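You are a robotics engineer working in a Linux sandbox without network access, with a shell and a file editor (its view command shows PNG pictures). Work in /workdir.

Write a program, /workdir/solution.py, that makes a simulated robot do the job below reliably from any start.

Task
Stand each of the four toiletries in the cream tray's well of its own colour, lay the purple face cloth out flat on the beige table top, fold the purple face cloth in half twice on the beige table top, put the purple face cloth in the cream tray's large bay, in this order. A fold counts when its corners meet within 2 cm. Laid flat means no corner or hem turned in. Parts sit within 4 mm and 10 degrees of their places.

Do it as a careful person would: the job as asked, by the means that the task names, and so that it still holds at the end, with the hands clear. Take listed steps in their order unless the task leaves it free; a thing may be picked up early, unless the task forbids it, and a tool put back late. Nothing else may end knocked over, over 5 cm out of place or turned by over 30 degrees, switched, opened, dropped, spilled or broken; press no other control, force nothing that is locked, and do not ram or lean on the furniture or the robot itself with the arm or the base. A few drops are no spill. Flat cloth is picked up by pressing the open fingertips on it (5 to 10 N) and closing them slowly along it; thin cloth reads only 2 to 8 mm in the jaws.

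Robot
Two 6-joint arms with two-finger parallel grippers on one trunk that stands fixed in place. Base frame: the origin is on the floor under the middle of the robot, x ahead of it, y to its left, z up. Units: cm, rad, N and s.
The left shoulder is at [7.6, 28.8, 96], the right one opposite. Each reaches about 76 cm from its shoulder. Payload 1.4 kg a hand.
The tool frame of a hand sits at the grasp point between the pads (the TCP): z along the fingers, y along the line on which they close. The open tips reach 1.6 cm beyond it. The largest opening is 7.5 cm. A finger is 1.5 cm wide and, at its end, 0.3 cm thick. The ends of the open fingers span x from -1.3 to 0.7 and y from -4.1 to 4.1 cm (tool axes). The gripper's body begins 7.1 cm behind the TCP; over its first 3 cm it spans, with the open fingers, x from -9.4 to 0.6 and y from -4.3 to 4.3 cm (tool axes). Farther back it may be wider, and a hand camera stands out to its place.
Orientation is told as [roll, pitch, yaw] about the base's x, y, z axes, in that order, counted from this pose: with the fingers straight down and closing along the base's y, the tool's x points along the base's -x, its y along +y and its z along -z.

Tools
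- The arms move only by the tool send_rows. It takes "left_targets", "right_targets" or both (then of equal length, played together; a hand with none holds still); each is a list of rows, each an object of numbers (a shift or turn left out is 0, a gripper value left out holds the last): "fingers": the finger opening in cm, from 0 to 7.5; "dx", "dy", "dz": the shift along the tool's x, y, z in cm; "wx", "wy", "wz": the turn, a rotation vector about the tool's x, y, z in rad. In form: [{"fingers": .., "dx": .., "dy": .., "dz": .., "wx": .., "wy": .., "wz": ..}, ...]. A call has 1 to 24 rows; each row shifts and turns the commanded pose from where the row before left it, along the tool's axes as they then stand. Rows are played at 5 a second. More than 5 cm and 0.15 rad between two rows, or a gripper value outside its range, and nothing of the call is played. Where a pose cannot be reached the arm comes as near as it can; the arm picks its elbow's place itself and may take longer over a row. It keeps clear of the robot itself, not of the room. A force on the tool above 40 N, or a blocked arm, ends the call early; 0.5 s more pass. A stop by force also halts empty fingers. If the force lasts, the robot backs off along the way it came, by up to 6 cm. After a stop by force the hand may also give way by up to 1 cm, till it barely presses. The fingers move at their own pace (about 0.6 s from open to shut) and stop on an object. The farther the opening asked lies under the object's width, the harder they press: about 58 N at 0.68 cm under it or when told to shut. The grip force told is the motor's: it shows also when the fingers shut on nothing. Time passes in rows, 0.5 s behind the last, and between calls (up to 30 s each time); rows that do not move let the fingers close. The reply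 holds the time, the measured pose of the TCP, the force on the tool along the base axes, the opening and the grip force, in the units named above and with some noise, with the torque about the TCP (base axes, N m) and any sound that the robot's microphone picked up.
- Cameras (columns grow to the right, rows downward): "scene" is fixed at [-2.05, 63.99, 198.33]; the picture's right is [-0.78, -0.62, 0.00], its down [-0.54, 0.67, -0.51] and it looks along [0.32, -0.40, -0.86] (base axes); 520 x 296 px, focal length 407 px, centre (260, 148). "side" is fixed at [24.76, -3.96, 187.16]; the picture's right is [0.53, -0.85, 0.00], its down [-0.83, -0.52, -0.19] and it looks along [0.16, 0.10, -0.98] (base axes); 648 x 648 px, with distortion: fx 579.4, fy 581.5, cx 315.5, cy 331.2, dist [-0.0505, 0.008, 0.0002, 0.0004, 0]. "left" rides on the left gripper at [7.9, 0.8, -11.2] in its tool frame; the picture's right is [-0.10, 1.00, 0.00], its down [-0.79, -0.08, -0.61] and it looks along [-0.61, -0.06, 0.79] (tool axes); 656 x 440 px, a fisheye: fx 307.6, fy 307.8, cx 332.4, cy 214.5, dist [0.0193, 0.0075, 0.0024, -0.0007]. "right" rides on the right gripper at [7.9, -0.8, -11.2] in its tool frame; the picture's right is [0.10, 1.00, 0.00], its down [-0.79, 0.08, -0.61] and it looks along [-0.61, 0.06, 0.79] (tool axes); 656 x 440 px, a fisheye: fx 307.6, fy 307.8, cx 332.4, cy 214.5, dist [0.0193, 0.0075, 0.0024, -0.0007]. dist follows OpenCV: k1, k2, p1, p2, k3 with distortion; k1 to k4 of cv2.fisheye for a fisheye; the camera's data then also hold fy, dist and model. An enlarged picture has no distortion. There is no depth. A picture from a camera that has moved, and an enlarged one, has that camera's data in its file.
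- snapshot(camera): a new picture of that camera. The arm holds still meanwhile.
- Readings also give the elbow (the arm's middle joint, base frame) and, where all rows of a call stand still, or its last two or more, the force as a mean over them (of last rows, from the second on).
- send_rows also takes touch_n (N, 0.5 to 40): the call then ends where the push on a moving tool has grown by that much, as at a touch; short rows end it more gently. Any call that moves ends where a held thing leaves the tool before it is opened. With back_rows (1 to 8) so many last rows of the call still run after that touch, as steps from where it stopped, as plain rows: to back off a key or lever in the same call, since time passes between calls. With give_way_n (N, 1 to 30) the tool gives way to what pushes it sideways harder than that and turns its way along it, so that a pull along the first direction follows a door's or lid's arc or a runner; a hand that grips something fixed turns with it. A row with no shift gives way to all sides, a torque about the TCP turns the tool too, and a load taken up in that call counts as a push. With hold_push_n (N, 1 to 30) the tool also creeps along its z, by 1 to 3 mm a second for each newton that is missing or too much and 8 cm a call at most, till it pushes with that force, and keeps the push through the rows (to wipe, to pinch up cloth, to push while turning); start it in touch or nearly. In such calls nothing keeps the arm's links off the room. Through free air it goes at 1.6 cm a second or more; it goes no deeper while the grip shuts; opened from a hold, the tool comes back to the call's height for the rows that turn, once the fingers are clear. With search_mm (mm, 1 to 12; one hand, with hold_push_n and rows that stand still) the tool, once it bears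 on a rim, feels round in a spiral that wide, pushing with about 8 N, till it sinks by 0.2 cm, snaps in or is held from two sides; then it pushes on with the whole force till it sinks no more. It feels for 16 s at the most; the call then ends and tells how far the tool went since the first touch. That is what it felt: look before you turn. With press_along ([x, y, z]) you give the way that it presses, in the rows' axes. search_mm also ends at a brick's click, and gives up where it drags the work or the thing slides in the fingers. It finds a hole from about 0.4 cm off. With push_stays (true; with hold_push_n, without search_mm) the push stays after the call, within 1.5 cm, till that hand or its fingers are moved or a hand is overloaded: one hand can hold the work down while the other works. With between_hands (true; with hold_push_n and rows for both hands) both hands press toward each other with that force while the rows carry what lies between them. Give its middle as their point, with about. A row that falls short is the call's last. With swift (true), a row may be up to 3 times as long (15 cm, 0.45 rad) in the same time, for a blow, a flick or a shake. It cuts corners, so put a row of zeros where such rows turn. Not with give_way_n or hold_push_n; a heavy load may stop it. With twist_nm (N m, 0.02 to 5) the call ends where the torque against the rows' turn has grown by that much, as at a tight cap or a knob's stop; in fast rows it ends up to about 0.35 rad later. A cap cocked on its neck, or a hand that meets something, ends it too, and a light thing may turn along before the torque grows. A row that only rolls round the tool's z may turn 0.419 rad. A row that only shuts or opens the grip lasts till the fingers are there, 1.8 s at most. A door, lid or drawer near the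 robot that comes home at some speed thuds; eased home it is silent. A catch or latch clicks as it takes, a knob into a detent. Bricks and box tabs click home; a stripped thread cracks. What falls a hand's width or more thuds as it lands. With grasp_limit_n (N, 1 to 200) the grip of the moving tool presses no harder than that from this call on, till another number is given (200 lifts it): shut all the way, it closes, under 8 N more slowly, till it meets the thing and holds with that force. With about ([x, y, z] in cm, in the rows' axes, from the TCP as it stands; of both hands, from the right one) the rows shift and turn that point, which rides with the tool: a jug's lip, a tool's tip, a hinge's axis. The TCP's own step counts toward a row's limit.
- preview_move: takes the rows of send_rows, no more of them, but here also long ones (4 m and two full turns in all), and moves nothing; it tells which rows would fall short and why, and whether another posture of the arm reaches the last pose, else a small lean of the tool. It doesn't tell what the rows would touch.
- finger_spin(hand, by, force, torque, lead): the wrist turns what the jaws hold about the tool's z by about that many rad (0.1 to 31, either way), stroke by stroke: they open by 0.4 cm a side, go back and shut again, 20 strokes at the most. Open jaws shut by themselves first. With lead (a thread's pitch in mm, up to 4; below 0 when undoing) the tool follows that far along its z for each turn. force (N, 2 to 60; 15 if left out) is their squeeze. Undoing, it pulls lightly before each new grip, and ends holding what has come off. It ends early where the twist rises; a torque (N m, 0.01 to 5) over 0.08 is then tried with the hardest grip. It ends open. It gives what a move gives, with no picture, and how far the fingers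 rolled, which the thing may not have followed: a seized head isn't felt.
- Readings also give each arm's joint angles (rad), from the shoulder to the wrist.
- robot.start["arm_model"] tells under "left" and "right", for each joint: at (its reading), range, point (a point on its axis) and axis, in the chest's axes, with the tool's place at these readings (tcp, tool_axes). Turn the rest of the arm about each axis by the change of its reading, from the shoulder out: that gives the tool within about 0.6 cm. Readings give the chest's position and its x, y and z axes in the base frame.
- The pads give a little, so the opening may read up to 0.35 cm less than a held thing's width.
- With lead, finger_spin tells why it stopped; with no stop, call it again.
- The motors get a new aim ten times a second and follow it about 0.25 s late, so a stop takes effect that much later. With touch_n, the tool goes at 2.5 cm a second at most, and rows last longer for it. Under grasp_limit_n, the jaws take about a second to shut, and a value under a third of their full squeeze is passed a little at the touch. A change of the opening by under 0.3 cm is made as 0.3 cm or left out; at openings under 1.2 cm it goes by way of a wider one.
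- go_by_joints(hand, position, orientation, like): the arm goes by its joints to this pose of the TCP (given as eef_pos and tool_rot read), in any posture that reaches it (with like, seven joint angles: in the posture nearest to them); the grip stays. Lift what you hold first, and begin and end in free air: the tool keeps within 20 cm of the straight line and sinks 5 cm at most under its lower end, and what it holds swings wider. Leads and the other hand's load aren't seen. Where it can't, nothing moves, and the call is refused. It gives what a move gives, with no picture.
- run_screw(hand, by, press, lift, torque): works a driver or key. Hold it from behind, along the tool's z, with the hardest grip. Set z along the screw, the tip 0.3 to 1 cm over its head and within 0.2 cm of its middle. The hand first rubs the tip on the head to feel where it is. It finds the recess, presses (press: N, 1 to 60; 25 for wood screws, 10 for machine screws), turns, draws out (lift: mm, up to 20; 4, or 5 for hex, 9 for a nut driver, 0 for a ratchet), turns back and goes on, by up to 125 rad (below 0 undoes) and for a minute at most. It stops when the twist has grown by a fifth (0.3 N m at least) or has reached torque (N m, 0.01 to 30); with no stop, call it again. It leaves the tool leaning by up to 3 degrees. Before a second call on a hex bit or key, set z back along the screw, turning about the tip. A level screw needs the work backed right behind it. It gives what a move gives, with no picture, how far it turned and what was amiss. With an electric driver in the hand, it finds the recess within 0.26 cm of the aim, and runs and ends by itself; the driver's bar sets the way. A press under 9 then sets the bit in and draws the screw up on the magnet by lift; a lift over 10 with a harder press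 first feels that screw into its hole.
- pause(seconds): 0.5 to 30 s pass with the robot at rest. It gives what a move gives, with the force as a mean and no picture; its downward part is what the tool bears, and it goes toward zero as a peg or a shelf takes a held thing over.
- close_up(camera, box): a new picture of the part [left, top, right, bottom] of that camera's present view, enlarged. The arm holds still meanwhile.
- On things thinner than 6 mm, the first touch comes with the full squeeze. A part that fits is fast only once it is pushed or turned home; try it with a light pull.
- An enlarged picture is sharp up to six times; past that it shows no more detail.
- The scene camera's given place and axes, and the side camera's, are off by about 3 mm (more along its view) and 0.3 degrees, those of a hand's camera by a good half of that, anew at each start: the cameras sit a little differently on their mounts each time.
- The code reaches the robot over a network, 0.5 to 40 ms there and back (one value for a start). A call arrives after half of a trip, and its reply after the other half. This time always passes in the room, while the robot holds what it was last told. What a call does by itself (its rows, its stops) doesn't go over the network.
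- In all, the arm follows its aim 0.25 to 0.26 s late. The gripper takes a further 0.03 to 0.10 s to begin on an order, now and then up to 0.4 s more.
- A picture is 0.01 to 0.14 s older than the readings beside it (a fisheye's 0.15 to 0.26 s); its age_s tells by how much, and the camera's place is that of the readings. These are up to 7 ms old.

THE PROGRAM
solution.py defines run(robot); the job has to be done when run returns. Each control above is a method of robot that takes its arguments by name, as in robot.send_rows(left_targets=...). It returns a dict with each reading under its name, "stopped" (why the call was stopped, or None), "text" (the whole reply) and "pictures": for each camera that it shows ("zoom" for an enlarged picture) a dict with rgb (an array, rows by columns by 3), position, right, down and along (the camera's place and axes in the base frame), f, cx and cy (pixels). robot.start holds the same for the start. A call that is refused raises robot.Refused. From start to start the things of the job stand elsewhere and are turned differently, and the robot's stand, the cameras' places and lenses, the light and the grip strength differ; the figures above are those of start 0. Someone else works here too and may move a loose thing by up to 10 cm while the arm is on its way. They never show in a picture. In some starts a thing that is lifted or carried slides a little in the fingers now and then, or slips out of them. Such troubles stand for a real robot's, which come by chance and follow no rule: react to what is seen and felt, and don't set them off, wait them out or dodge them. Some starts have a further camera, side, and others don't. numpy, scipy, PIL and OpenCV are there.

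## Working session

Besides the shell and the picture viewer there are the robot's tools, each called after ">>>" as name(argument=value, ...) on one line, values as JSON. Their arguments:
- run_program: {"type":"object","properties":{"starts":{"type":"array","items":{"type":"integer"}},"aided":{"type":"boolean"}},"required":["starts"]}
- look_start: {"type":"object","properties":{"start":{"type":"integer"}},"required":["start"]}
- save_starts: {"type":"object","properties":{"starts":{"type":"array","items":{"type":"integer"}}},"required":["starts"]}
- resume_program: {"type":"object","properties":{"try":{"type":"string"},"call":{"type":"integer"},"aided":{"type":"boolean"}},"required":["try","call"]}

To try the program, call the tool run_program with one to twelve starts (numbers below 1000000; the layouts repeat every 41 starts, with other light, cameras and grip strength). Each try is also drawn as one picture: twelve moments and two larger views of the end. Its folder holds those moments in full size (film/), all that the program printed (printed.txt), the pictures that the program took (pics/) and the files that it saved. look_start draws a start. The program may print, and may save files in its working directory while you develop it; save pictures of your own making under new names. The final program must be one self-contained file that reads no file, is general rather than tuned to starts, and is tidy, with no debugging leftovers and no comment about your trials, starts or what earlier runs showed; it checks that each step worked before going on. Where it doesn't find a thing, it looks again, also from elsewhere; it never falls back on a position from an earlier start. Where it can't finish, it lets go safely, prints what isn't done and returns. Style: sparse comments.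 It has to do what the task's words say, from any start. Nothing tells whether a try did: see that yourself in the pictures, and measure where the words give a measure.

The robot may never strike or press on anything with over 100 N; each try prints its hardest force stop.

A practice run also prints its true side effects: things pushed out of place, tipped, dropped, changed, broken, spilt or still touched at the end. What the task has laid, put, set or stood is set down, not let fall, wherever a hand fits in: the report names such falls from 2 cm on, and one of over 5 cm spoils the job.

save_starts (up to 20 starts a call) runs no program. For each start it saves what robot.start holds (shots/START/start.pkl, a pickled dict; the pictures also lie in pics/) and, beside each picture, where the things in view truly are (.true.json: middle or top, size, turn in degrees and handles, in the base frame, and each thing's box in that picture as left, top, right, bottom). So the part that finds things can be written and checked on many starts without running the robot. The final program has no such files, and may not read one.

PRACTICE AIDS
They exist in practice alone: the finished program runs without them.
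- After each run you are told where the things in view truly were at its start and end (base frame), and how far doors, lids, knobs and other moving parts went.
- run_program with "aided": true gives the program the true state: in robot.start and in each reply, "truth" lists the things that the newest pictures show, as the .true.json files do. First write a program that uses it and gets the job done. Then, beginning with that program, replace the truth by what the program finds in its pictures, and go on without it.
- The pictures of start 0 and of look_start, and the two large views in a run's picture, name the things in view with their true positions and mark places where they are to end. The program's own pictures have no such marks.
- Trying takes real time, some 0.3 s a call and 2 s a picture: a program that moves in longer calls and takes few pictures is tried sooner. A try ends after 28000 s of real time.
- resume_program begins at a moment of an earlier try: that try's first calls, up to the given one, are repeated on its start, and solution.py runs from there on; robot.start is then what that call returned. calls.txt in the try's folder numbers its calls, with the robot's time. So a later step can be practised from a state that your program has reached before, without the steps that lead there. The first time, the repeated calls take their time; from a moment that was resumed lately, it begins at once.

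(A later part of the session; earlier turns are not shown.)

```bash
cd /workdir && cat src/j_cloth.py src/l_job.py src/m_run.py
```

```text
def best_place(bot, red):
    """(score, middle) of the best place for the flat cloth, with the red tray at the pose `red`."""
    world, half = bot.world, CLOTH_SIDE / 2
    middles = np.stack(np.mgrid[42.5:52:1.0, -20:22:0.5], -1).reshape(-1, 2)
    edge = middles[:, None] + sides([half, half], 13, 0)[0]
    gaps = [world.on_table(edge) - 0.5, world.from_leaflet(edge) - 0.5, box_distance(within(world.pose('kit'), edge), KIT_HALF)]
    if red is not None:
        gaps.append(box_distance(within(red, edge), RED_HALF))
    room = np.min(gaps, (0, 2))
    reach = np.max([norm(middles + [half - 1.3, np.sign(arm.kin.base[1]) * (half - 1.3)] - arm.kin.base) for arm in bot.arms], 0)
    score = np.minimum(room, 3.5) + 0.1 * np.minimum(room, 7) - 0.05 * reach - np.maximum(reach - 58, 0) - 0.1 * np.abs(middles[:, 0] - 44.5)
    return score.max(), middles[score.argmax()]


class Flattener:
    """Works the cloth toward lying flat at its place, one move at a time."""

    def __init__(self, hands):
        self.hands, self.bot = hands, hands.bot
        self.inset, self.lightly = 2.0, 0.0
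        self.begin(np.zeros((0, 2)))

    def begin(self, own_corners):
        self.held_at, self.own_corners = np.zeros((0, 2)), own_corners
        self.largest, self.stalls = 0.0, 0

    def worth(self, corner):
        fresh = norm(self.held_at - corner.at).min(initial=9) > 4
        own = norm(self.own_corners - corner.at).min(initial=9) < 5
        return corner.squareness * (1 if fresh else 0.7) + 0.25 * fresh * (corner.angle < 2.2) + 0.6 * own

    def pair_worth(self, a, b):
        """How likely the cloth is to hang flat when held at these two corners."""
        span = norm(a.at - b.at)
        straight = min(max((run for run, edge in zip(c.runs, c.edges) if edge @ (o.at - c.at) > 0.95 * span), default=0) for c, o in ((a, b), (b, a)))
        return self.worth(a) + self.worth(b) + 0.4 * min(straight / span, 1) - 0.15 * max(span - CLOTH_SIDE - 1.5, 0)

    def axes(self, arm, corner):
        heading = arm.heading(corner.at)
        yaw = heading + wrap(bearing(corner.edges[0]) - heading, np.pi / 2) if self.lightly else None
        return self.hands.pinch_axes(arm, corner.at + self.inset * corner.inward, yaw)

    def best_pair(self, outline):
        """The two corners to lift the cloth by, {arm: (corner, tool axes)}; None if it has to be drawn over first."""
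        hands, left, right = self.hands, self.bot.left, self.bot.right
        pairs = sorted(((self.pair_worth(a, b), a, b) for a, b in itertools.permutations(outline.corners, 2)
                        if a.at[1] > b.at[1] and norm(a.at - b.at) > 10), key=lambda p: -p[0])
        for worth, a, b in pairs:
            if worth < pairs[0][0] - 0.45:
                break
            spots = {arm: c.at + self.inset * c.inward for arm, c in ((left, a), (right, b))}
            axes = {left: self.axes(left, a), right: self.axes(right, b)}
            if all(np.isfinite(cost) for cost, _ in axes.values()):
                if hands.apart({arm: by_tip(lifted(spots[arm], 75), R) for arm, (_, R) in axes.items()}) > 2.0:
                    return {left: (a, axes[left][1]), right: (b, axes[right][1])}
        return None

    def draw_over(self, outline, place, high):
        """Drags the cloth by its best corner across its place, so that the rest of it trails within the other hand's reach."""
        hands, options = self.hands, []
        side = 1 if outline.centre[1] < place[1] else -1
        for corner, arm in itertools.product(outline.corners, self.bot.arms):
            start = corner.at + self.inset * corner.inward
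            cost, R = self.axes(arm, corner)
            for x, beyond in itertools.product((34, 38, 42, 46), (12, 8, 4, 0, -4)):
                goal = np.array([x, place[1] + side * beyond])
                if norm(goal - arm.kin.base) < 59 and (high or norm(goal - start) > 6):
                    room = self.bot.world.clearance(lifted(np.linspace(start, goal, 8)[2:], 75)).min()
                    detour = 0.01 * abs(x - start[0]) - 0.02 * beyond - 0.03 * min(room, 8)
                    options.append((0.3 * cost - self.worth(corner) + 0.01 * start[0] + detour, corner, arm, R, goal))
        cost, corner, arm, R, goal = min(options, key=lambda o: o[0], default=[np.inf] * 5)
        if not np.isfinite(cost):
            raise Trouble('no corner of the cloth can be reached')
        self.bot.make_way(arm, corner.at, goal, place - [0, side * 12])
        hands.pinch({arm: (corner, R)}, self.inset, self.lightly)
        start, yaw = arm.tip[:2], facing(R)
        stops = [(start + (goal - start) * t, z) for t, z in zip(np.linspace(0, 1, 6), (76.5, 77.5, 77.5, 77.5, 77, 74.9))]
        if self.bot.world.clearance(lifted(np.linspace(start, goal, 20)[1:], 76)).min() < 4:
            stops = [(start, 84)] + [(xy, 84) for xy, _ in stops[1:]] + stops[-1:]
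        if high:
            back = np.array([goal[0], place[1] - side * 8])
            stops = [(start, 80), (start, 96), ((start + back) / 2, 105)]
            stops += [(back + (goal - back) * t, z) for t, z in ((0, 107), (0.3, 94), (0.6, 83), (0.9, 77), (1, 74.9))]
        hands.carry({arm: [hands.carrying(arm, lifted(xy, z), yaw + t * wrap(arm.heading(goal) - yaw))
                           for (xy, z), t in zip(stops, np.linspace(0, 1, len(stops)))]}, step=3.0)
        hands.release([arm])
        self.held_at, self.own_corners = np.zeros((0, 2)), goal[None] if high else np.zeros((0, 2))
        return (place + goal) / 2 if high else (outline.centre + goal - start + goal) / 2

    def spread(self, pair, place):
        """Lifts the cloth with both hands, draws it taut and lays it down with the side up that was up."""
        bot, hands, arms = self.bot, self.hands, self.bot.arms
        corners = hands.pinch(pair, self.inset, self.lightly)
        line = bot.left.tip[:2] - bot.right.tip[:2]
        away = sum(corner.inward for corner in corners.values()) @ left_of(unit(line)) > 0.3
        span, end = norm(line), place[0] + (1 if away else -1) * (CLOTH_SIDE / 2 - 1.2)
        yaws = {arm: np.clip(facing(arm.pose[1]) + np.pi / 2 - bearing(line), -0.6, 0.6) for arm in arms}

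        def hangs_free(x):
            hem = lifted(np.c_[np.full(7, x), place[1] + np.linspace(-15, 15, 7)], 78)
            tips = {arm: np.array([x, place[1] + np.sign(arm.kin.base[1]) * 11, 108]) for arm in arms}
            return x > 26 and bot.world.clearance(hem).min() > 1 and all(hands.reaching(arm, tip, yaws[arm]) for arm, tip in tips.items())

        tops = end + (-1 if away else 1) * np.arange(31.0, 15, -1.5)
        top = next(filter(hangs_free, tops), tops[-1])

        def through(*stops):
            return {arm: [hands.carrying(arm, [x, place[1] + np.sign(arm.kin.base[1]) * apart / 2, z], yaws[arm]) for x, z, apart in stops]
                    for arm in arms}

        middle = np.clip((bot.left.tip[0] + bot.right.tip[0]) / 2, 36, 55)
        ways = through((middle, 90, span - 1), ((middle + top) / 2, 100, span - 1), (top, 108, span - 1))
        hands.carry({arm: [hands.carrying(arm, arm.tip + 4 * UP, facing(arm.pose[1]))] + way for arm, way in ways.items()}, 3.0, 1)
        for span in np.arange(min(span + 1, 42), 43, 2.0):
            hands.carry(through((top, 108, span)), rest=1)
            taut = norm(bot.left.tip - bot.right.tip)
            trace('stretch', bot, span, taut, away)
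            if span - taut > 1.3:
                break
        stops = ((-0.03, 106), (0.33, 90), (0.7, 79.5), (0.96, 76), (1, 74.9))
        hands.carry(through(*((top + t * (end - top), z, taut + 0.2) for t, z in stops)), rest=1)
        self.held_at, self.own_corners = np.array([arm.tip[:2] for arm in arms]), np.zeros((0, 2))
        hands.release(arms)
        return place

    def advance(self, outline, place, folds):
        """Makes the next move, and tells where the cloth should lie after it. Well inside a corner, only the top layer is caught."""
        self.inset, self.lightly = 4.3 if folds else 2.0, 0.5 * folds
        self.stalls = 0 if outline.area > 1.08 * self.largest else self.stalls + 1
        self.largest = max(self.largest, outline.area)
        if folds == 2 or self.stalls > 3:
            self.largest = 0.0
            return self.draw_over(outline, place, True)
        pair = self.best_pair(outline)
        return self.spread(pair, place) if pair else self.draw_over(outline, place, False)


class RedTray:
    """Slides the emptied red tray out of the cloth's way, and back."""

    def __init__(self, hands):
        self.hands, self.bot, self.world = hands, hands.bot, hands.world
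        self.home, self.slides = None, 0

    def make_room(self, outline):
        """Slides the tray toward the table's edge or along it, if the cloth's place gains by that; tells whether it did."""
        world = self.world
        if 'red' not in world.known or self.slides > 5:
            return False
        pose = world.pose('red')
        self.home = pose if self.home is None else self.home
        score, square = best_place(self.bot, pose)[0], pose[2] - wrap(pose[2], np.pi / 2)
        limit = min(world.pose('table')[1] - TABLE_SIZE[1] / 2 + 4.8, pose[1])
        goals = [[pose[0], y, square] for y in np.linspace(pose[1], limit, 6)[1:]] + [[x, pose[1], square] for x in (64, 67)]
        gains = [(best_place(self.bot, goal)[0] - score - 0.015 * norm(goal - pose), goal) for goal in np.array(goals)
                 if all(box_distance(within(at, outline.ring), RED_HALF).min() > 0 for at in np.linspace(pose, goal, 8)[1:]) and self.grips(goal)]
        gain, goal = max(gains, key=lambda g: g[0], default=(0, None))
        if gain > 0.45:
            self.slides += 1
            self.slide(goal)
        return gain > 0.45

    def put_back(self):
        """True once the tray is seen where it stood."""
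        if self.home is None:
            return True
        self.bot.watch({self.bot.right: self.world.pose('red')[:2]})
        pose = self.world.pose('red')
        if norm(pose[:2] - self.home[:2]) < 2.0 and abs(wrap(pose[2] - self.home[2], np.pi / 2)) < 0.2:
            return True
        self.slide(self.home)
        return False

    def grips(self, goal):
        """(cost, place on the rim, tool axes) for each grip that can slide the tray to `goal`."""
        world, options = self.world, []
        for outward in circle(4):
            rim = outward * (RED_HALF - 0.25)
            spots = [(placed(at, rim), at[:2] - placed(at, outward)) for at in (world.pose('red'), goal)]
            if min(world.on_table(xy) for xy, _ in spots) > 3:
                options += [(cost + 0.5 * spots[0][1][1], rim, R) for cost, R in self.hands.edge_axes(self.bot.right, spots, 3.0, ignore=['red'])]
        return options

    def slide(self, goal):
        bot, hands, world, arm = self.bot, self.hands, self.world, self.bot.right
        pose = world.pose('red')
        goal = np.r_[goal[:2], pose[2] + wrap(goal[2] - pose[2], np.pi / 2)]
        _, rim, R = min(self.grips(goal), key=lambda option: option[0], default=[None] * 3)
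        if rim is None:
            raise Trouble('the red tray cannot be gripped')
        view = hands.hover({arm: (placed(pose, rim), R)})[arm]
        seen = world.pose('red')
        if norm(seen[:2] - pose[:2]) > 2 or abs(seen[2] - pose[2]) > 0.2:
            raise Trouble('the red tray has moved')
        xy = placed(seen, rim)
        bot.play({arm: [by_tip(lifted(xy, z), R) for z in (77.5, 75.5, 74.5)]}, step=2.0, fingers=3.0, rest=1)
        bot.grip([arm], 0.0)
        trace('rim', bot, arm.opening, arm.tip, xy, view.confirms)
        if not 0.1 < arm.opening < 1.2:
            raise Trouble('the fingers missed the red tray')
        grip, z = within(seen, arm.tip), arm.tip[2] + 0.15
        way = [by_tip(lifted(placed(at, grip), z), turn((at[2] - seen[2]) * UP) @ R) for at in np.linspace(seen, goal, 6)[1:]]
        bot.play({arm: way}, step=1.5, rest=2)
        world.put('red', goal)
        hands.release([arm])
        bot.look(arm)


class Cloth:
    """Takes the cloth from flat over the two folds into the bay, and starts over where a look shows a step has failed."""

    def __init__(self, bot, centre):
        self.bot, self.world, self.hands = bot, bot.world, ClothHands(bot)
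        self.flattener, self.folder, self.tray = Flattener(self.hands), Folder(self.hands), RedTray(self.hands)
        self.centre = centre
        self.folds, self.side, self.open_corners = 0, 0, np.zeros((0, 2))
        self.stowed, self.nudges = False, 0

    def look(self):
        z = FLOOR_Z + 1.5 if self.stowed else TABLE_Z + 0.3
        outline = None if self.centre is None else self.hands.observe(self.centre, z)
        views = self.bot.scan()
        while outline is None:
            view = next(views, None)
            if view is None:
                raise Hopeless('the cloth is not found')
            glimpse = Outline([view], view.origin, 60)
            if glimpse.found:
                outline = self.hands.observe(glimpse.centre, z)
        self.centre = outline.centre
        return outline

    @staticmethod
    def folds_shown(outline):
        """How often the cloth is folded in half, if its outline is a clean rectangle of such a size; else None."""
        corners, gaps = outline.box()
        lengths = np.sort(norm(corners - np.roll(corners, 1, 0)))
        whole, half = np.abs(lengths - CLOTH_SIDE) < 1.5, np.abs(lengths - CLOTH_SIDE / 2 - 0.9) < 2.2
        trace('shape', None, lengths, gaps, outline.area / CLOTH_SIDE ** 2)
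        if whole.all() and gaps.max() < 0.9 and outline.area > 0.95 * CLOTH_SIDE ** 2:
            return 0
        if half[:2].all() and whole[2:].all() and gaps.max() < 2.0:
            return 1
        return 2 if half.all() and gaps.max() < 2.4 else None

    def in_bay(self, outline):
        local = within(self.world.pose('kit'), outline.centre) - [BAY_X, 0]
        return abs(local[0]) < 5 and abs(local[1]) < 10

    def inspect(self, outline):
        corners = outline.box()[0]
        spots = []
        for xy in self.open_corners:
            k = norm(corners - xy).argmin()
            spots.append((corners[k], unit(unit(corners[k] - corners[k - 1]) + unit(corners[k] - corners[k - 3]))))
        try:
            self.hands.peek(spots)
        except Trouble:
            pass
        return True

    def settle_in_bay(self, outline):
        """True if the stack is clear of the bay's walls; else slides it toward the middle."""
        kit = self.world.pose('kit')
        local = within(kit, outline.ring) - [BAY_X, 0]
        low, high = np.percentile(local, [3, 97], axis=0)
        over = np.maximum(high, -low) - BAY_HALF
        trace('bay', None, low, high)
        if over.max() < 0.3 or self.nudges == 3:
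            return self.inspect(outline)
        self.nudges += 1
        self.hands.slide(outline.centre, placed(kit, -np.clip((low + high) / 2, -3, 3) * (over > -1)) - kit[:2], FLOOR_Z + 2.4)
        return False

    def fold_once(self, outline, place):
        plan = self.folder.first_fold_plan(outline, place)
        if plan:
            end, self.side = plan[2:]
            self.folds, self.open_corners = 1, placed(end, np.array([[-14, 14.7], [-14, -14.7]]))
            self.folder.first_fold(*plan)
            self.centre = placed(end, [-7, 0])
        return plan

    def fold_twice(self, outline):
        corners = outline.box()[0]
        plans = self.folder.second_fold_plans(corners, self.side) or self.folder.second_fold_plans(corners, 1 - self.side)
        if plans:
            end = plans[0][4]
            self.folder.second_fold(plans[0])
            self.folds, self.open_corners, self.centre = 2, end[:1], (outline.centre + end.mean(0)) / 2
        return plans

    def stow(self, outline):
        plans = self.folder.stow_plans(outline.box()[0], self.open_corners[0])
        if plans:
            self.folder.stow(plans[0])
            _, _, edge, inward, _, end, body, _ = plans[0]
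            self.open_corners = placed(np.r_[end - 6.5 * body, bearing(body)], within(np.r_[edge, bearing(inward)], self.open_corners))
            self.stowed, self.centre = True, placed(self.world.pose('kit'), [BAY_X, 0])
        return plans

    def step(self):
        """Does the next thing; True once the cloth lies folded in the bay."""
        self.hands.let_go()
        outline = self.look()
        shown = self.folds_shown(outline)
        trace('stage', self.bot, self.folds, shown, self.side)
        self.stowed = self.in_bay(outline)
        if self.stowed and self.folds == 2:
            return self.settle_in_bay(outline)
        if not self.folds and self.tray.make_room(outline):
            return False
        place = best_place(self.bot, self.world.pose('red') if 'red' in self.world.known else None)[1]
        if shown == 0 and self.fold_once(outline, place):
            return False
        if shown == 1 and self.folds and self.inspect(outline) and self.fold_twice(outline):
            return False
        if shown == 2 and self.folds == 2 and self.inspect(outline) and self.stow(outline):
            return False
        if self.folds:
            self.flattener.begin(self.open_corners)
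        layered, self.folds = shown or self.folds * (outline.area < 0.62 * CLOTH_SIDE ** 2 / max(self.folds, 1)), 0
        self.centre = self.flattener.advance(outline, place, layered)
        return False


def persist(step, tries):
    """Repeats a step till it gets through and reports nothing left to do."""
    for _ in range(tries):
        try:
            if step() is not False:
                return True
        except (Trouble, ValueError, IndexError, np.linalg.LinAlgError) as trouble:
            trace('trouble', None, trouble)
        except Hopeless as reason:
            print(reason)
            break
    return False


CLOTH_STEPS = 36


def run(robot):
    bot = Bot(robot)
    toiletries = Toiletries(bot)
    persist(toiletries.survey, 3)
    stood = persist(toiletries.step, 40)
    persist(toiletries.free_hands, 6)
    trace('bottles', bot)

    cloth = Cloth(bot, np.median(toiletries.cloth, 0) if len(toiletries.cloth) else None)
    if not persist(cloth.step, CLOTH_STEPS):
        print('Not done: the cloth does not lie folded twice in the bay.')
    persist(cloth.hands.let_go, 3)
    if not persist(cloth.tray.put_back, 5):
        print('Not done: the red tray is not back in its place.')
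    persist(cloth.hands.let_go, 3)

    if not (stood and persist(toiletries.step, 12)):
        persist(toiletries.free_hands, 6)
        print('Not done: not seen standing in its well:', ', '.join(sorted(set(TOILETRIES) - bot.world.filled)) or 'unchecked')
    for arm in bot.arms:
        persist(lambda: bot.park(arm), 2)
```

```bash
cd /workdir && cat src/h_outline.py src/x_trace.py src/y_lab.py src/y_full.py
```

```text
class Corner:
    """A point of the cloth's outline: its place, the ways along its two edges and how far these run straight."""

    def __init__(self, ring, seen, k, step):
        def stretch(sign, start, end):
            return ring[(k + sign * np.arange(round(start / step), round(end / step) + 1)) % len(ring)]

        lines = []
        for sign in (1, -1):
            points = stretch(sign, 0.8, 3.6)
            way = np.linalg.svd(points - points.mean(0))[2][0]
            lines.append((points.mean(0), way * np.sign(way @ (points[-1] - points[0]))))
        (a, u), (b, v) = lines
        self.edges, self.inward = np.array([u, v]), unit(u + v)
        self.angle = math.acos(np.clip(u @ v, -1, 1))
        apex = a + u * np.linalg.lstsq(np.c_[u, -v], b - a, rcond=1e-3)[0][0]
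        self.blunt = norm(ring - apex).min()
        self.at = apex if self.blunt < 0.6 else ring[k]
        self.runs = []
        for sign in (1, -1):
            points = stretch(sign, 0.8, 32) - self.at
            bulge = np.abs(np.tril(left_of(unit(points)) @ points.T)).max(1)
            self.runs.append(norm(points[np.argmax(np.r_[bulge > 0.3 + 0.025 * norm(points), True]) - 1]))
        self.seen = seen[(k + np.arange(-8, 9)) % len(ring)].mean() > 0.7

    @property
    def squareness(self):
        """About 1 for one of the cloth's own corners lying free, less for the end of a fold."""
        right = math.exp(-((self.angle - np.pi / 2) / 0.3) ** 2)
        return right * (0.5 + 0.25 * np.minimum(np.array(self.runs) / 10, 1).sum()) / (1 + (self.blunt / 0.8) ** 2)


class Outline:
    """The cloth's outline on the table top, merged from some views."""
    CELL, STEP = 0.15, 0.2

    def __init__(self, views, centre, half=36.0, z=TABLE_Z + 0.3):
        self.views = views
        self.origin = np.asarray(centre[:2]) - half
        cells = self.origin + self.CELL * np.stack(np.mgrid[:2 * half / self.CELL, :2 * half / self.CELL], -1)
        cloth, bare = np.zeros((2,) + cells.shape[:2], bool)
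        for view in views:
            purple = view.colour('purple')
            clear = ~purple & ~view.hidden & (view.table | view.colour('red') | ~view.by_fingers) & (view.value > 30)
            close = norm(cells - view.origin[:2]) < 1.9 * (view.origin[2] - z)
            found = view.at(blur(np.dstack([purple, clear]), 0.7), lifted(cells, z)) > 0.5
            cloth |= found[..., 0] & close
            bare |= found[..., 1] & close
        parts = blobs(grown(grown(cloth & ~bare, -1), 1), 20 / self.CELL ** 2)
        self.found, self.corners = bool(parts), []
        if not parts:
            return
        self.mask = ndimage.binary_fill_holes(parts[0])
        self.area, self.centre = self.mask.sum() * self.CELL ** 2, cells[self.mask].mean(0)
        pixels = max(cv2.findContours(self.mask.astype(np.uint8), cv2.RETR_EXTERNAL, cv2.CHAIN_APPROX_NONE)[0], key=len)[:, 0, ::-1]
        seen = grown(bare & ~self.mask, 5)[tuple(pixels.T)]
        ring = ndimage.gaussian_filter1d(cells[tuple(pixels.T)], 1.2, axis=0, mode='wrap')
        length = np.r_[0, np.cumsum(norm(np.diff(ring, axis=0)))]
        even = np.arange(0, length[-1], self.STEP)
        self.ring = np.stack([np.interp(even, length, c) for c in ring.T], -1)
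        self.seen = np.interp(even, length, seen) > 0.5
        ahead, back = (np.roll(self.ring, k, 0) - self.ring for k in (-10, 10))
        bend = wrap(bearing(ahead) - bearing(-back))
        bend *= np.sign(bend.sum())
        peaks = np.nonzero((bend == ndimage.maximum_filter1d(bend, 21, mode='wrap')) & (bend > 0.6))[0]
        self.corners = [c for c in (Corner(self.ring, self.seen, k, self.STEP) for k in peaks) if c.seen]

    def nearest(self, xy, within):
        near = [c for c in self.corners if norm(c.at - xy) < within]
        return min(near, key=lambda c: norm(c.at - xy), default=None)

    def box(self):
        """The rectangle that fits best, as its four corners, and how far the outline strays from it near each of them."""
        (x, y), size, angle = cv2.minAreaRect(self.ring.astype(np.float32))
        pose, half = np.array([x, y, rad(angle)]), np.array(size) / 2
        local = within(pose, self.ring)
        side = np.argmin(np.c_[half - local, half + local], 1)
        lines = []
        for k in range(4):
            points = self.ring[side == k] if (side == k).sum() > 5 else self.ring
            vx, vy, px, py = cv2.fitLine(points.astype(np.float32), cv2.DIST_HUBER, 0.2, 0.01, 0.01).ravel()
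            lines.append((np.array([-vy, vx]), vx * py - vy * px))
        corners = np.array([np.linalg.lstsq(np.array([a[0], b[0]]), np.array([a[1], b[1]]), rcond=1e-3)[0]
                            for a, b in zip(lines, lines[1:] + lines[:1])], float)
        return corners, norm(corners[:, None] - self.ring).min(1)


def hem_shift(view, edge, inward):
    """How far inward of `edge` a close view shows the cloth's outline; None if it shows none there."""
    close = Outline([view], edge, 12)
    if not close.found:
        return None
    local = within(np.r_[edge, bearing(inward)], close.ring[close.seen])
    local = local[(np.abs(local[:, 0]) < 3.5) & (np.abs(local[:, 1]) < 4.5)]
    return np.median(local[:, 0]) if len(local) > 8 else None


def lower_length(view, corner, way, along, radius):
    """How far a fold of this radius lies from the lower layer's hem, beside that hem's corner; None if the view hides either."""
    close = Outline([view], corner + 7 * (way + along), 22)
    if not close.found:
        return None
    u, v = (close.ring - corner) @ way, (close.ring - corner) @ along
    straight = close.seen & (np.abs(np.roll(u, 4) - np.roll(u, -4)) < 0.6) & (v > 0.5) & (v < 8)
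    hem, fold = u[straight & (np.abs(u) < 3.5)], u[straight & (np.abs(u - 16) < 6)]
    if min(len(hem), len(fold)) < 6:
        return None
    slope = (np.median(fold) - (view.origin[:2] - corner) @ way) / (view.origin[2] - TABLE_Z)
    return np.median(fold) - slope * (radius - 0.3) - radius * (math.hypot(1, slope) - 1) - np.median(hem)


import pickle, time, traceback
_log = open('log.txt', 'w') if __name__ != '__main__' else None
_S = dict(t=0, n=0, T={}, t0=time.time(), calls=0)
np.set_printoptions(suppress=True, linewidth=200, precision=2)
NAMES = dict(blue='shower gel bottle', orange='shampoo bottle', pink='hand cream jar', green='deodorant stick')


def say(*a):
    _log.write('%5.1f ' % _S['t'] + ' '.join(str(round(x, 2) if isinstance(x, float) else x) for x in a) + '\n'); _log.flush()


def spy(robot):
    for name in ('send_rows', 'snapshot', 'pause', 'close_up'):
        def wrapped(_f=getattr(robot, name), **k):
            r = _f(**k); _S['calls'] += 1
            for t in r.get('truth', []): _S['T'][t['name']] = t
            _S['t'] = r.get('time_s', _S['t'])
            return r
        setattr(robot, name, wrapped)
    for t in robot.start.get('truth', []): _S['T'][t['name']] = t


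def draw(o,C=None,size=300,half=24,marks=()):
    g=np.stack(np.meshgrid(np.linspace(half,-half,size),np.linspace(half,-half,size)),-1)[...,::-1]+o.centre
    im=np.zeros((size,size,3))
    for v in o.views[::-1]:
        s=v.at(v.raw,lifted(g,74.3));ok=np.isfinite(s[...,0])&((v.at(v.hidden,lifted(g,74.3))<.5)|(im.sum(2)==0));im[ok]=s[ok]
    im=im.astype(np.uint8).copy();px=lambda p:tuple(((half-(np.array(p)[:2]-o.centre))[::-1]*size/2/half).astype(int).tolist())
    for p,s in zip(o.ring[::3],o.seen[::3]):im[min(max(px(p)[1],0),size-1),min(max(px(p)[0],0),size-1)]=(0,255,0) if s else (255,0,0)
    for c in o.corners:cv2.circle(im,px(c.at),3,(0,255,255),1);cv2.putText(im,'%.0f'%(10*c.squareness),px(c.at-3*c.inward),0,.4,(0,0,0),1)
    if C is not None:
        for i,p in enumerate(C):cv2.circle(im,px(p),2,(255,255,0),-1);cv2.putText(im,str(i),px(np.array(p[:2])+[.5,-.7]),0,.35,(255,255,0),1)
    for p in marks:cv2.drawMarker(im,px(p),(255,0,0),1,8,1)
    return im


def corners():
    return np.array(_S['T']['purple face cloth']['own_corners']) if 'purple face cloth' in _S['T'] else None


def keep(im, tag):
    _S['k'] = _S.get('k', 0) + 1
    cv2.imwrite('c%02d_%s.png' % (_S['k'], tag), np.ascontiguousarray(im[:, :, ::-1]))
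    return _S['k']


def trace(kind, bot, *a):
    if kind == 'send':
        rows, reply = a
        say('  send', _S['calls'], [(m.name[0], len(r), m.pose[0].round(2).tolist(), m.opening, m.force.round().tolist()) for m, r in rows.items()], (bot.stopped or '')[:110])
        if _S.get('cine'):
            cine(bot, _S['cine'])
    elif kind == 'look':
        arm, v = a; _S['n'] += 1; W = bot.world
        pickle.dump(dict(x=W.x, known=W.known, filled=W.filled, loose=W.loose, leaflet=W.leaflet, cov=W.cov, slack=arm.slack, calls=_S['calls'], origin=v.origin, axes=v.axes, tint=v.tint, arm=arm.name, pose=arm.pose, held=arm.held,
                         pic=dict(rgb=cv2.imencode('.jpg', v.raw[:, :, ::-1], [1, 97])[1], f=v.focal[0], fy=v.focal[1], cx=v.centre[0], cy=v.centre[1], dist=v.dist), T=_S['T']), open('v%03d.pkl' % _S['n'], 'wb'))
        say(' look', _S['n'], arm.name, [len(g[1]) for g in v.fit.lines], v.confirms, 'kit', W.pose('kit'), 'red', W.pose('red'), 'sl', np.degrees(arm.slack).round(1), 'real', round(time.time() - _S['t0']))
    elif kind == 'load':
        arm, v, foot, axis, share = a; c = arm.held[0]; t = _S['T'].get(NAMES[c]); k = _S['T'].get('cream shower kit tray')
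        seat = placed(bot.world.pose('kit'), well(c)); extra = ''
        if t and k: extra = 'true', np.array(t['centre'][:2]) - placed(np.r_[k['centre'][:2], rad(k['yaw'])], well(c)), t.get('foot_top_z'), t.get('tilt')
        say(' load', c, 'off', foot[:2] - seat, 'z', foot[2], 'tilt', np.degrees(axis[:2]), 'moved', foot - arm.load()[1], 'share', share, *extra)
    elif kind == 'outline':
        o = a[0]; k = keep(draw(o, corners()), 'o'); t = _S['T'].get('purple face cloth', {})
        pickle.dump(dict(ring=o.ring, seen=o.seen, T=t, views=list(range(_S['n'] - len(o.views) + 1, _S['n'] + 1)), centre=o.centre), open('o%02d.pkl' % k, 'wb'))
        say('OUTLINE', k, 'seen', o.seen.mean(), 'area', o.area / CLOTH_SIDE ** 2, 'open', t.get('lies_open'), t.get('own_corners'), 'call', _S['calls'])
    elif kind == 'close':
        arm, o, old, c = a
        if o.found:
            o.centre = old.at; k = keep(draw(o, corners(), half=8, marks=[old.at]), 'n')
        say(' close', arm.name, _S.get('k'), 'shift', c and c.at - old.at, c and c.squareness, 'true', corners() is not None and norm(corners()[:, :2] - (c or old).at).min())
    elif kind == 'pinch':
        say(' PINCH', [(m.name[0], m.opening, (m.tip - lifted(xy, 0)).round(1).tolist(), m.force.round().tolist(), round(math.degrees(facing(R))), round(math.degrees(math.acos(min(1, -R[2, 2]))))) for m, (xy, R) in a[0].items()])
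    elif kind == 'under':
        arm, o, end, c = a
        if o.found:
            o.centre = end; keep(draw(o, corners(), half=8, marks=[end]), 'u')
        say(' under', arm.name, _S.get('k'), 'shift', c and c.at - end, c and c.squareness, 'true', cs())
    elif kind == 'laid':
        say(' laid', [(m.name[0], (m.tip - lifted(xy, 0)).round(1).tolist()) for m, xy in a[0].items()], cs())
    elif kind == 'lower':
        say(' LOWER', _S['calls'], [(m.name[0], l and round(float(l), 2), round(float(a[1][m]), 1), m.opening) for m, l in a[0].items()], 'view', _S['n'], cs())
    elif kind == 'scoop':
        say(' SCOOP', [(m.name[0], m.opening, round(float((m.tip[:2] - e) @ i), 1), round(math.degrees(facing(R))), round(math.degrees(math.acos(min(1, -R[2, 2])))), m.force.round().tolist()) for m, (e, i, R) in a[0].items()], cs())
    elif kind == 'peek':
        v, xy, outward = a; _S['k'] = _S.get('k', 0) + 1; p = dict(v.picture); p['rgb'] = cv2.imencode('.png', p['rgb'][:, :, ::-1])[1]
        pickle.dump(dict(pic=p, C=corners(), at=xy, outward=outward, tint=v.tint, view=_S['n'], stage=_S.get('stage')), open('z%02d.pkl' % _S['k'], 'wb'))
        say(' peek', _S['k'], xy, (v.picture['position'] - lifted(xy, 75)).round(1))
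    elif kind == 'mid':
        if corners() is None: return
        spots, ahead = a; c = corners()[:, :2]
        if min(m.opening for m in spots) > 2:
            q = near_and_far(c); _S['idx'] = np.array([[norm(c - p).argmin() for p in pair] for pair in q]); _S['mids'] = q.mean(0)
        say(' MID', [(m.name[0], 'aim', round(float((xy - mid) @ ahead), 2), 'tip', round(float((m.tip[:2] - mid) @ ahead), 2), round(float((m.tip[:2] - mid) @ left_of(ahead)), 1), m.opening) for (m, (xy, R)), mid in zip(spots.items(), _S['mids'])], 'sides', norm(c[_S['idx'][0]] - c[_S['idx'][1]]), 'z', corners()[_S['idx'].ravel(), 2], 'view', _S['n'])
    elif kind == 'bottles':
        say('BOTTLES', _S['calls'], truth_bottles())
    elif kind == 'glance':
        if _S.get('filming'): [bot.look(m) for m in bot.arms]
    elif kind == 'film':
        if _S.get('filming'):
            film(bot.robot, a[0][:2] - [8, 0], 20, cam='scene')
    elif kind == 'stage':
        _S['stage'] = a
        say('STAGE', _S['calls'], *a, corners() is not None and spread4(), cs())
        if a[0] and 'idx' in _S: say('FOLD', a[0], *(fold1() if a[0] == 1 else fold2(a[2])))
    elif kind == 'trouble':
        say('TROUBLE', _S['calls'], str(a[0])[:150], '' if isinstance(a[0], Trouble) else traceback.format_exc()[-900:])
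    else:
        say(kind, _S['calls'], *a)


def cs():
    c = corners()
    return None if c is None else c.round(1).tolist()


def truth_bottles():
    k = _S['T'].get('cream shower kit tray')
    return k and {c: ((np.array(_S['T'][n]['centre'][:2]) - placed(np.r_[k['centre'][:2], rad(k['yaw'])], well(c))).round(1).tolist(), _S['T'][n]['foot_top_z'][0]) for c, n in NAMES.items()}


def film(robot, centre, half=22, tag='f', cam=None):
    cam = cam or ('side' if _S.get('side', True) else 'scene')
    if cam not in _S:
        try:
            _S[cam] = robot.snapshot(camera=cam)['pictures'][cam]
        except robot.Refused:
            _S['side'] = False
            return film(robot, centre, half, tag)
    p = _S[cam]
    d = lifted(centre, 77) - p['position']; z = d @ p['along']
    u, v, s = p['cx'] + p['f'] * (d @ p['right']) / z, p['cy'] + p['f'] * (d @ p['down']) / z, p['f'] * half / z
    h, w = p['rgb'].shape[:2]
    im = robot.close_up(camera=cam, box=[int(max(u - s, 0)), int(max(v - s, 0)), int(min(u + s, w)), int(min(v + s, h))])['pictures']['zoom']['rgb']
    k = keep(cv2.resize(im, None, fx=400 / max(im.shape), fy=400 / max(im.shape), interpolation=cv2.INTER_AREA), tag)
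    say('FILM', k, {a: b for a, b in _S['T'].get('purple face cloth', {}).items() if a not in ('name', 'corners')})


def revive(robot, run, call=10 ** 9):
    import glob
    spy(robot)
    robot.start['pictures'] = pickle.load(open('/workdir/shots/0/start.pkl', 'rb'))['pictures']
    bot = Bot(robot); W = bot.world
    ds = [pickle.load(open(f, 'rb')) for f in sorted(glob.glob('/workdir/runs/%s/v*.pkl' % run))]
    d = [d for d in ds if d.get('calls', 0) <= call][-1]
    W.x, W.known, W.filled, W.loose, W.leaflet = d['x'], d['known'], d['filled'], d.get('loose', {}), d.get('leaflet')
    W.cov = d.get('cov', np.diag(np.square(([0.002] * 6 + [0.002] * 3 + [0.1] * 3) * 2 + [0.1, 0.1, 0.001] + [0.1, 0.1, 0.005] * 2)))
    for arm in bot.arms:
        arm.tint = [e['tint'] for e in ds if e['arm'] == arm.name][0]
    return bot


def spread4():
    c = corners()[:, :2]
    D = np.sort([norm(a - b) for a, b in itertools.combinations(c, 2)])
    return D.round(1).tolist()


def variant():
    import os
    for k in range(1000):
        try:
            os.mkdir('/workdir/view/lock%d' % k)
            return k
        except FileExistsError:
            pass


def layers(order, way):
    """corners L1..L4 relative to L1: (u away from the robot, v outward, z)"""
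    c = corners()[list(order)]; d = c[:, :2] - c[0, :2]; u = left_of(way) * np.sign(left_of(way)[0])
    return 'L1', c[0].round(1).tolist(), 'L2..4', np.c_[d @ u, d @ way, c[:, 2]][1:].round(1).tolist(), 'spread', spread4()[-1]


def zoom_dump(bot, arm, view, c, half=4.5, tag='z'):
    uv = view.project(c); h = half * view.focal[0] / norm(c - view.origin)
    box = np.clip([uv[0] - h, uv[1] - h, uv[0] + h, uv[1] + h], 0, [656, 440] * 2).astype(int).tolist()
    z = bot.robot.close_up(camera=arm.name, box=box)['pictures']['zoom']
    _S['k'] = _S.get('k', 0) + 1
    pickle.dump(dict(rgb=cv2.imencode('.png', z['rgb'][:, :, ::-1])[1], f=z['f'], cx=z['cx'], cy=z['cy'], origin=view.origin, axes=view.axes, C=corners(), at=c, tint=view.tint, tag=tag, view=_S['n']), open('z%02d.pkl' % _S['k'], 'wb'))
    return z


def own(order):
    """like layers, in the frame of the stack's own lower sheet is not known: distances only"""
    c = corners()[list(order)]
    return {'%d%d' % (i + 1, j + 1): round(float(norm(c[i, :2] - c[j, :2])), 1) for i, j in itertools.combinations(range(4), 2)}, c.round(1).tolist()


def cine(bot, arm, box=(150, 60, 510, 420)):
    time.sleep(0.25)
    im = bot.robot.close_up(camera=arm.name, box=list(box))['pictures']['zoom']['rgb']
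    k = keep(np.clip(cv2.resize(im, (420, 420), interpolation=cv2.INTER_AREA) * 1.3, 0, 255).astype(np.uint8), 'c')
    say('CINE', k, arm.tip.round(1).tolist(), arm.opening, corners()[list(_S['order'])].round(1).tolist(), spread4()[-1])


def fold1():
    """top corner minus bottom corner, left and right: (u away from the robot, v to the left, z)"""
    c = corners(); top, bottom = c[_S['idx'][0]], c[_S['idx'][1]]
    v = unit((bottom[0] - bottom[1])[:2]); d = (top - bottom)[:, :2]
    return np.c_[d @ -left_of(v), d @ v, top[:, 2], bottom[:, 2]].round(1).tolist(), 'hems', norm((top[0] - top[1])[:2]).round(1), norm((bottom[0] - bottom[1])[:2]).round(1), 'idx', _S['idx'].ravel()


def fold2(side):
    """side: the lifted one (0 left); L1..L4"""
    (t0, t1), (b0, b1) = _S['idx'] if side == 0 else _S['idx'][:, ::-1]
    return layers((b1, t1, t0, b0), np.array([0, -1.0 if side == 0 else 1.0]))


def lab_scoop(self, arm, edge, inward, R, layers):
    bot = self.bot
    gap, advance, opening, rolls, depth = _S['v']

    def pose(width, z, shift):
        roll = math.asin(min(opening * math.sin(rolls[0]) / max(width, 1), math.sin(rolls[1])))
        xy = edge + (shift - gap + width / 2 * math.cos(roll) + advance * (1 - width / opening)) * inward
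        return by_tip(lifted(xy - yielding(arm, xy, max(TABLE_Z - z, 0)), z + max(width, 1) / 2 * math.sin(roll)), rolled(R, inward, roll))

    view = self.hover({arm: (edge + (opening / 2 - gap) * inward, rolled(R, inward, rolls[0]))})[arm]
    shift = hem_shift(view, edge, inward)

    def note(tag):
        say(' STEP', tag, 'tip', round(float((arm.tip[:2] - edge) @ inward - shift), 2), round(arm.tip[2], 2), 'open', arm.opening, arm.force.round().tolist(), (bot.stopped or '')[:70], cs())

    bot.play({arm: [pose(opening, 78.2, shift)]}, step=2.5, fingers=opening, rest=1)
    bot.play({arm: [pose(opening, z, shift) for z in (75.4, 74.4, TABLE_Z - depth)]}, step=1.5, rest=1, press=True); note('down')
    widths = np.linspace(opening, 0, 9)
    if not bot.play({arm: [pose(w, TABLE_Z - depth, shift) for w in widths[1:]]}, fingers=widths, rest=3, press=True):
        note('stopped')
        bot.grip([arm], 0.0, 2)
    note('shut')


def run(robot):
    bot = revive(robot, '061_start76', 42); k = variant()
    _S['v'] = [(0.8, 0.5, 6.0, rad([20, 30]), 1.0), (0.8, 0.5, 7.0, rad([14, 20]), 1.0)][k]
    ClothHands.scoop = lab_scoop; ClothHands.SCOOPS[4] = (4.4, _S['v'][2], _S['v'][3])
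    cloth = Cloth(bot, corners()[:, :2].mean(0) + [7, 7]); hands, folder = cloth.hands, cloth.folder
    try:
        o = cloth.look(); cloth.folds = 2; cloth.open_corners = corners()[:1, :2]
        say('BEFORE', *own((1, 2, 3, 0)))
        cloth.stow(o)
        o = cloth.look(); cloth.folds_shown(o)
        say('AFTER', *own((1, 2, 3, 0)))
        local = within(bot.world.pose('kit'), o.ring) - [BAY_X, 0]; say('BAY', np.percentile(local, [3, 97], axis=0).tolist())
        cloth.inspect(o)
    except Exception as e:
        trace('trouble', None, e)
    print(_S['t'], _S['calls'], round(time.time() - _S['t0']))


_run, CLOTH_STEPS = run, 11


def run(robot):
    spy(robot)
    try:
        _run(robot)
    except Exception:
        print(traceback.format_exc()[-600:])
    if corners() is not None:
        say('END', spread4(), cs(), truth_bottles())
    print(_S['t'], _S['calls'], round(time.time() - _S['t0']))
```

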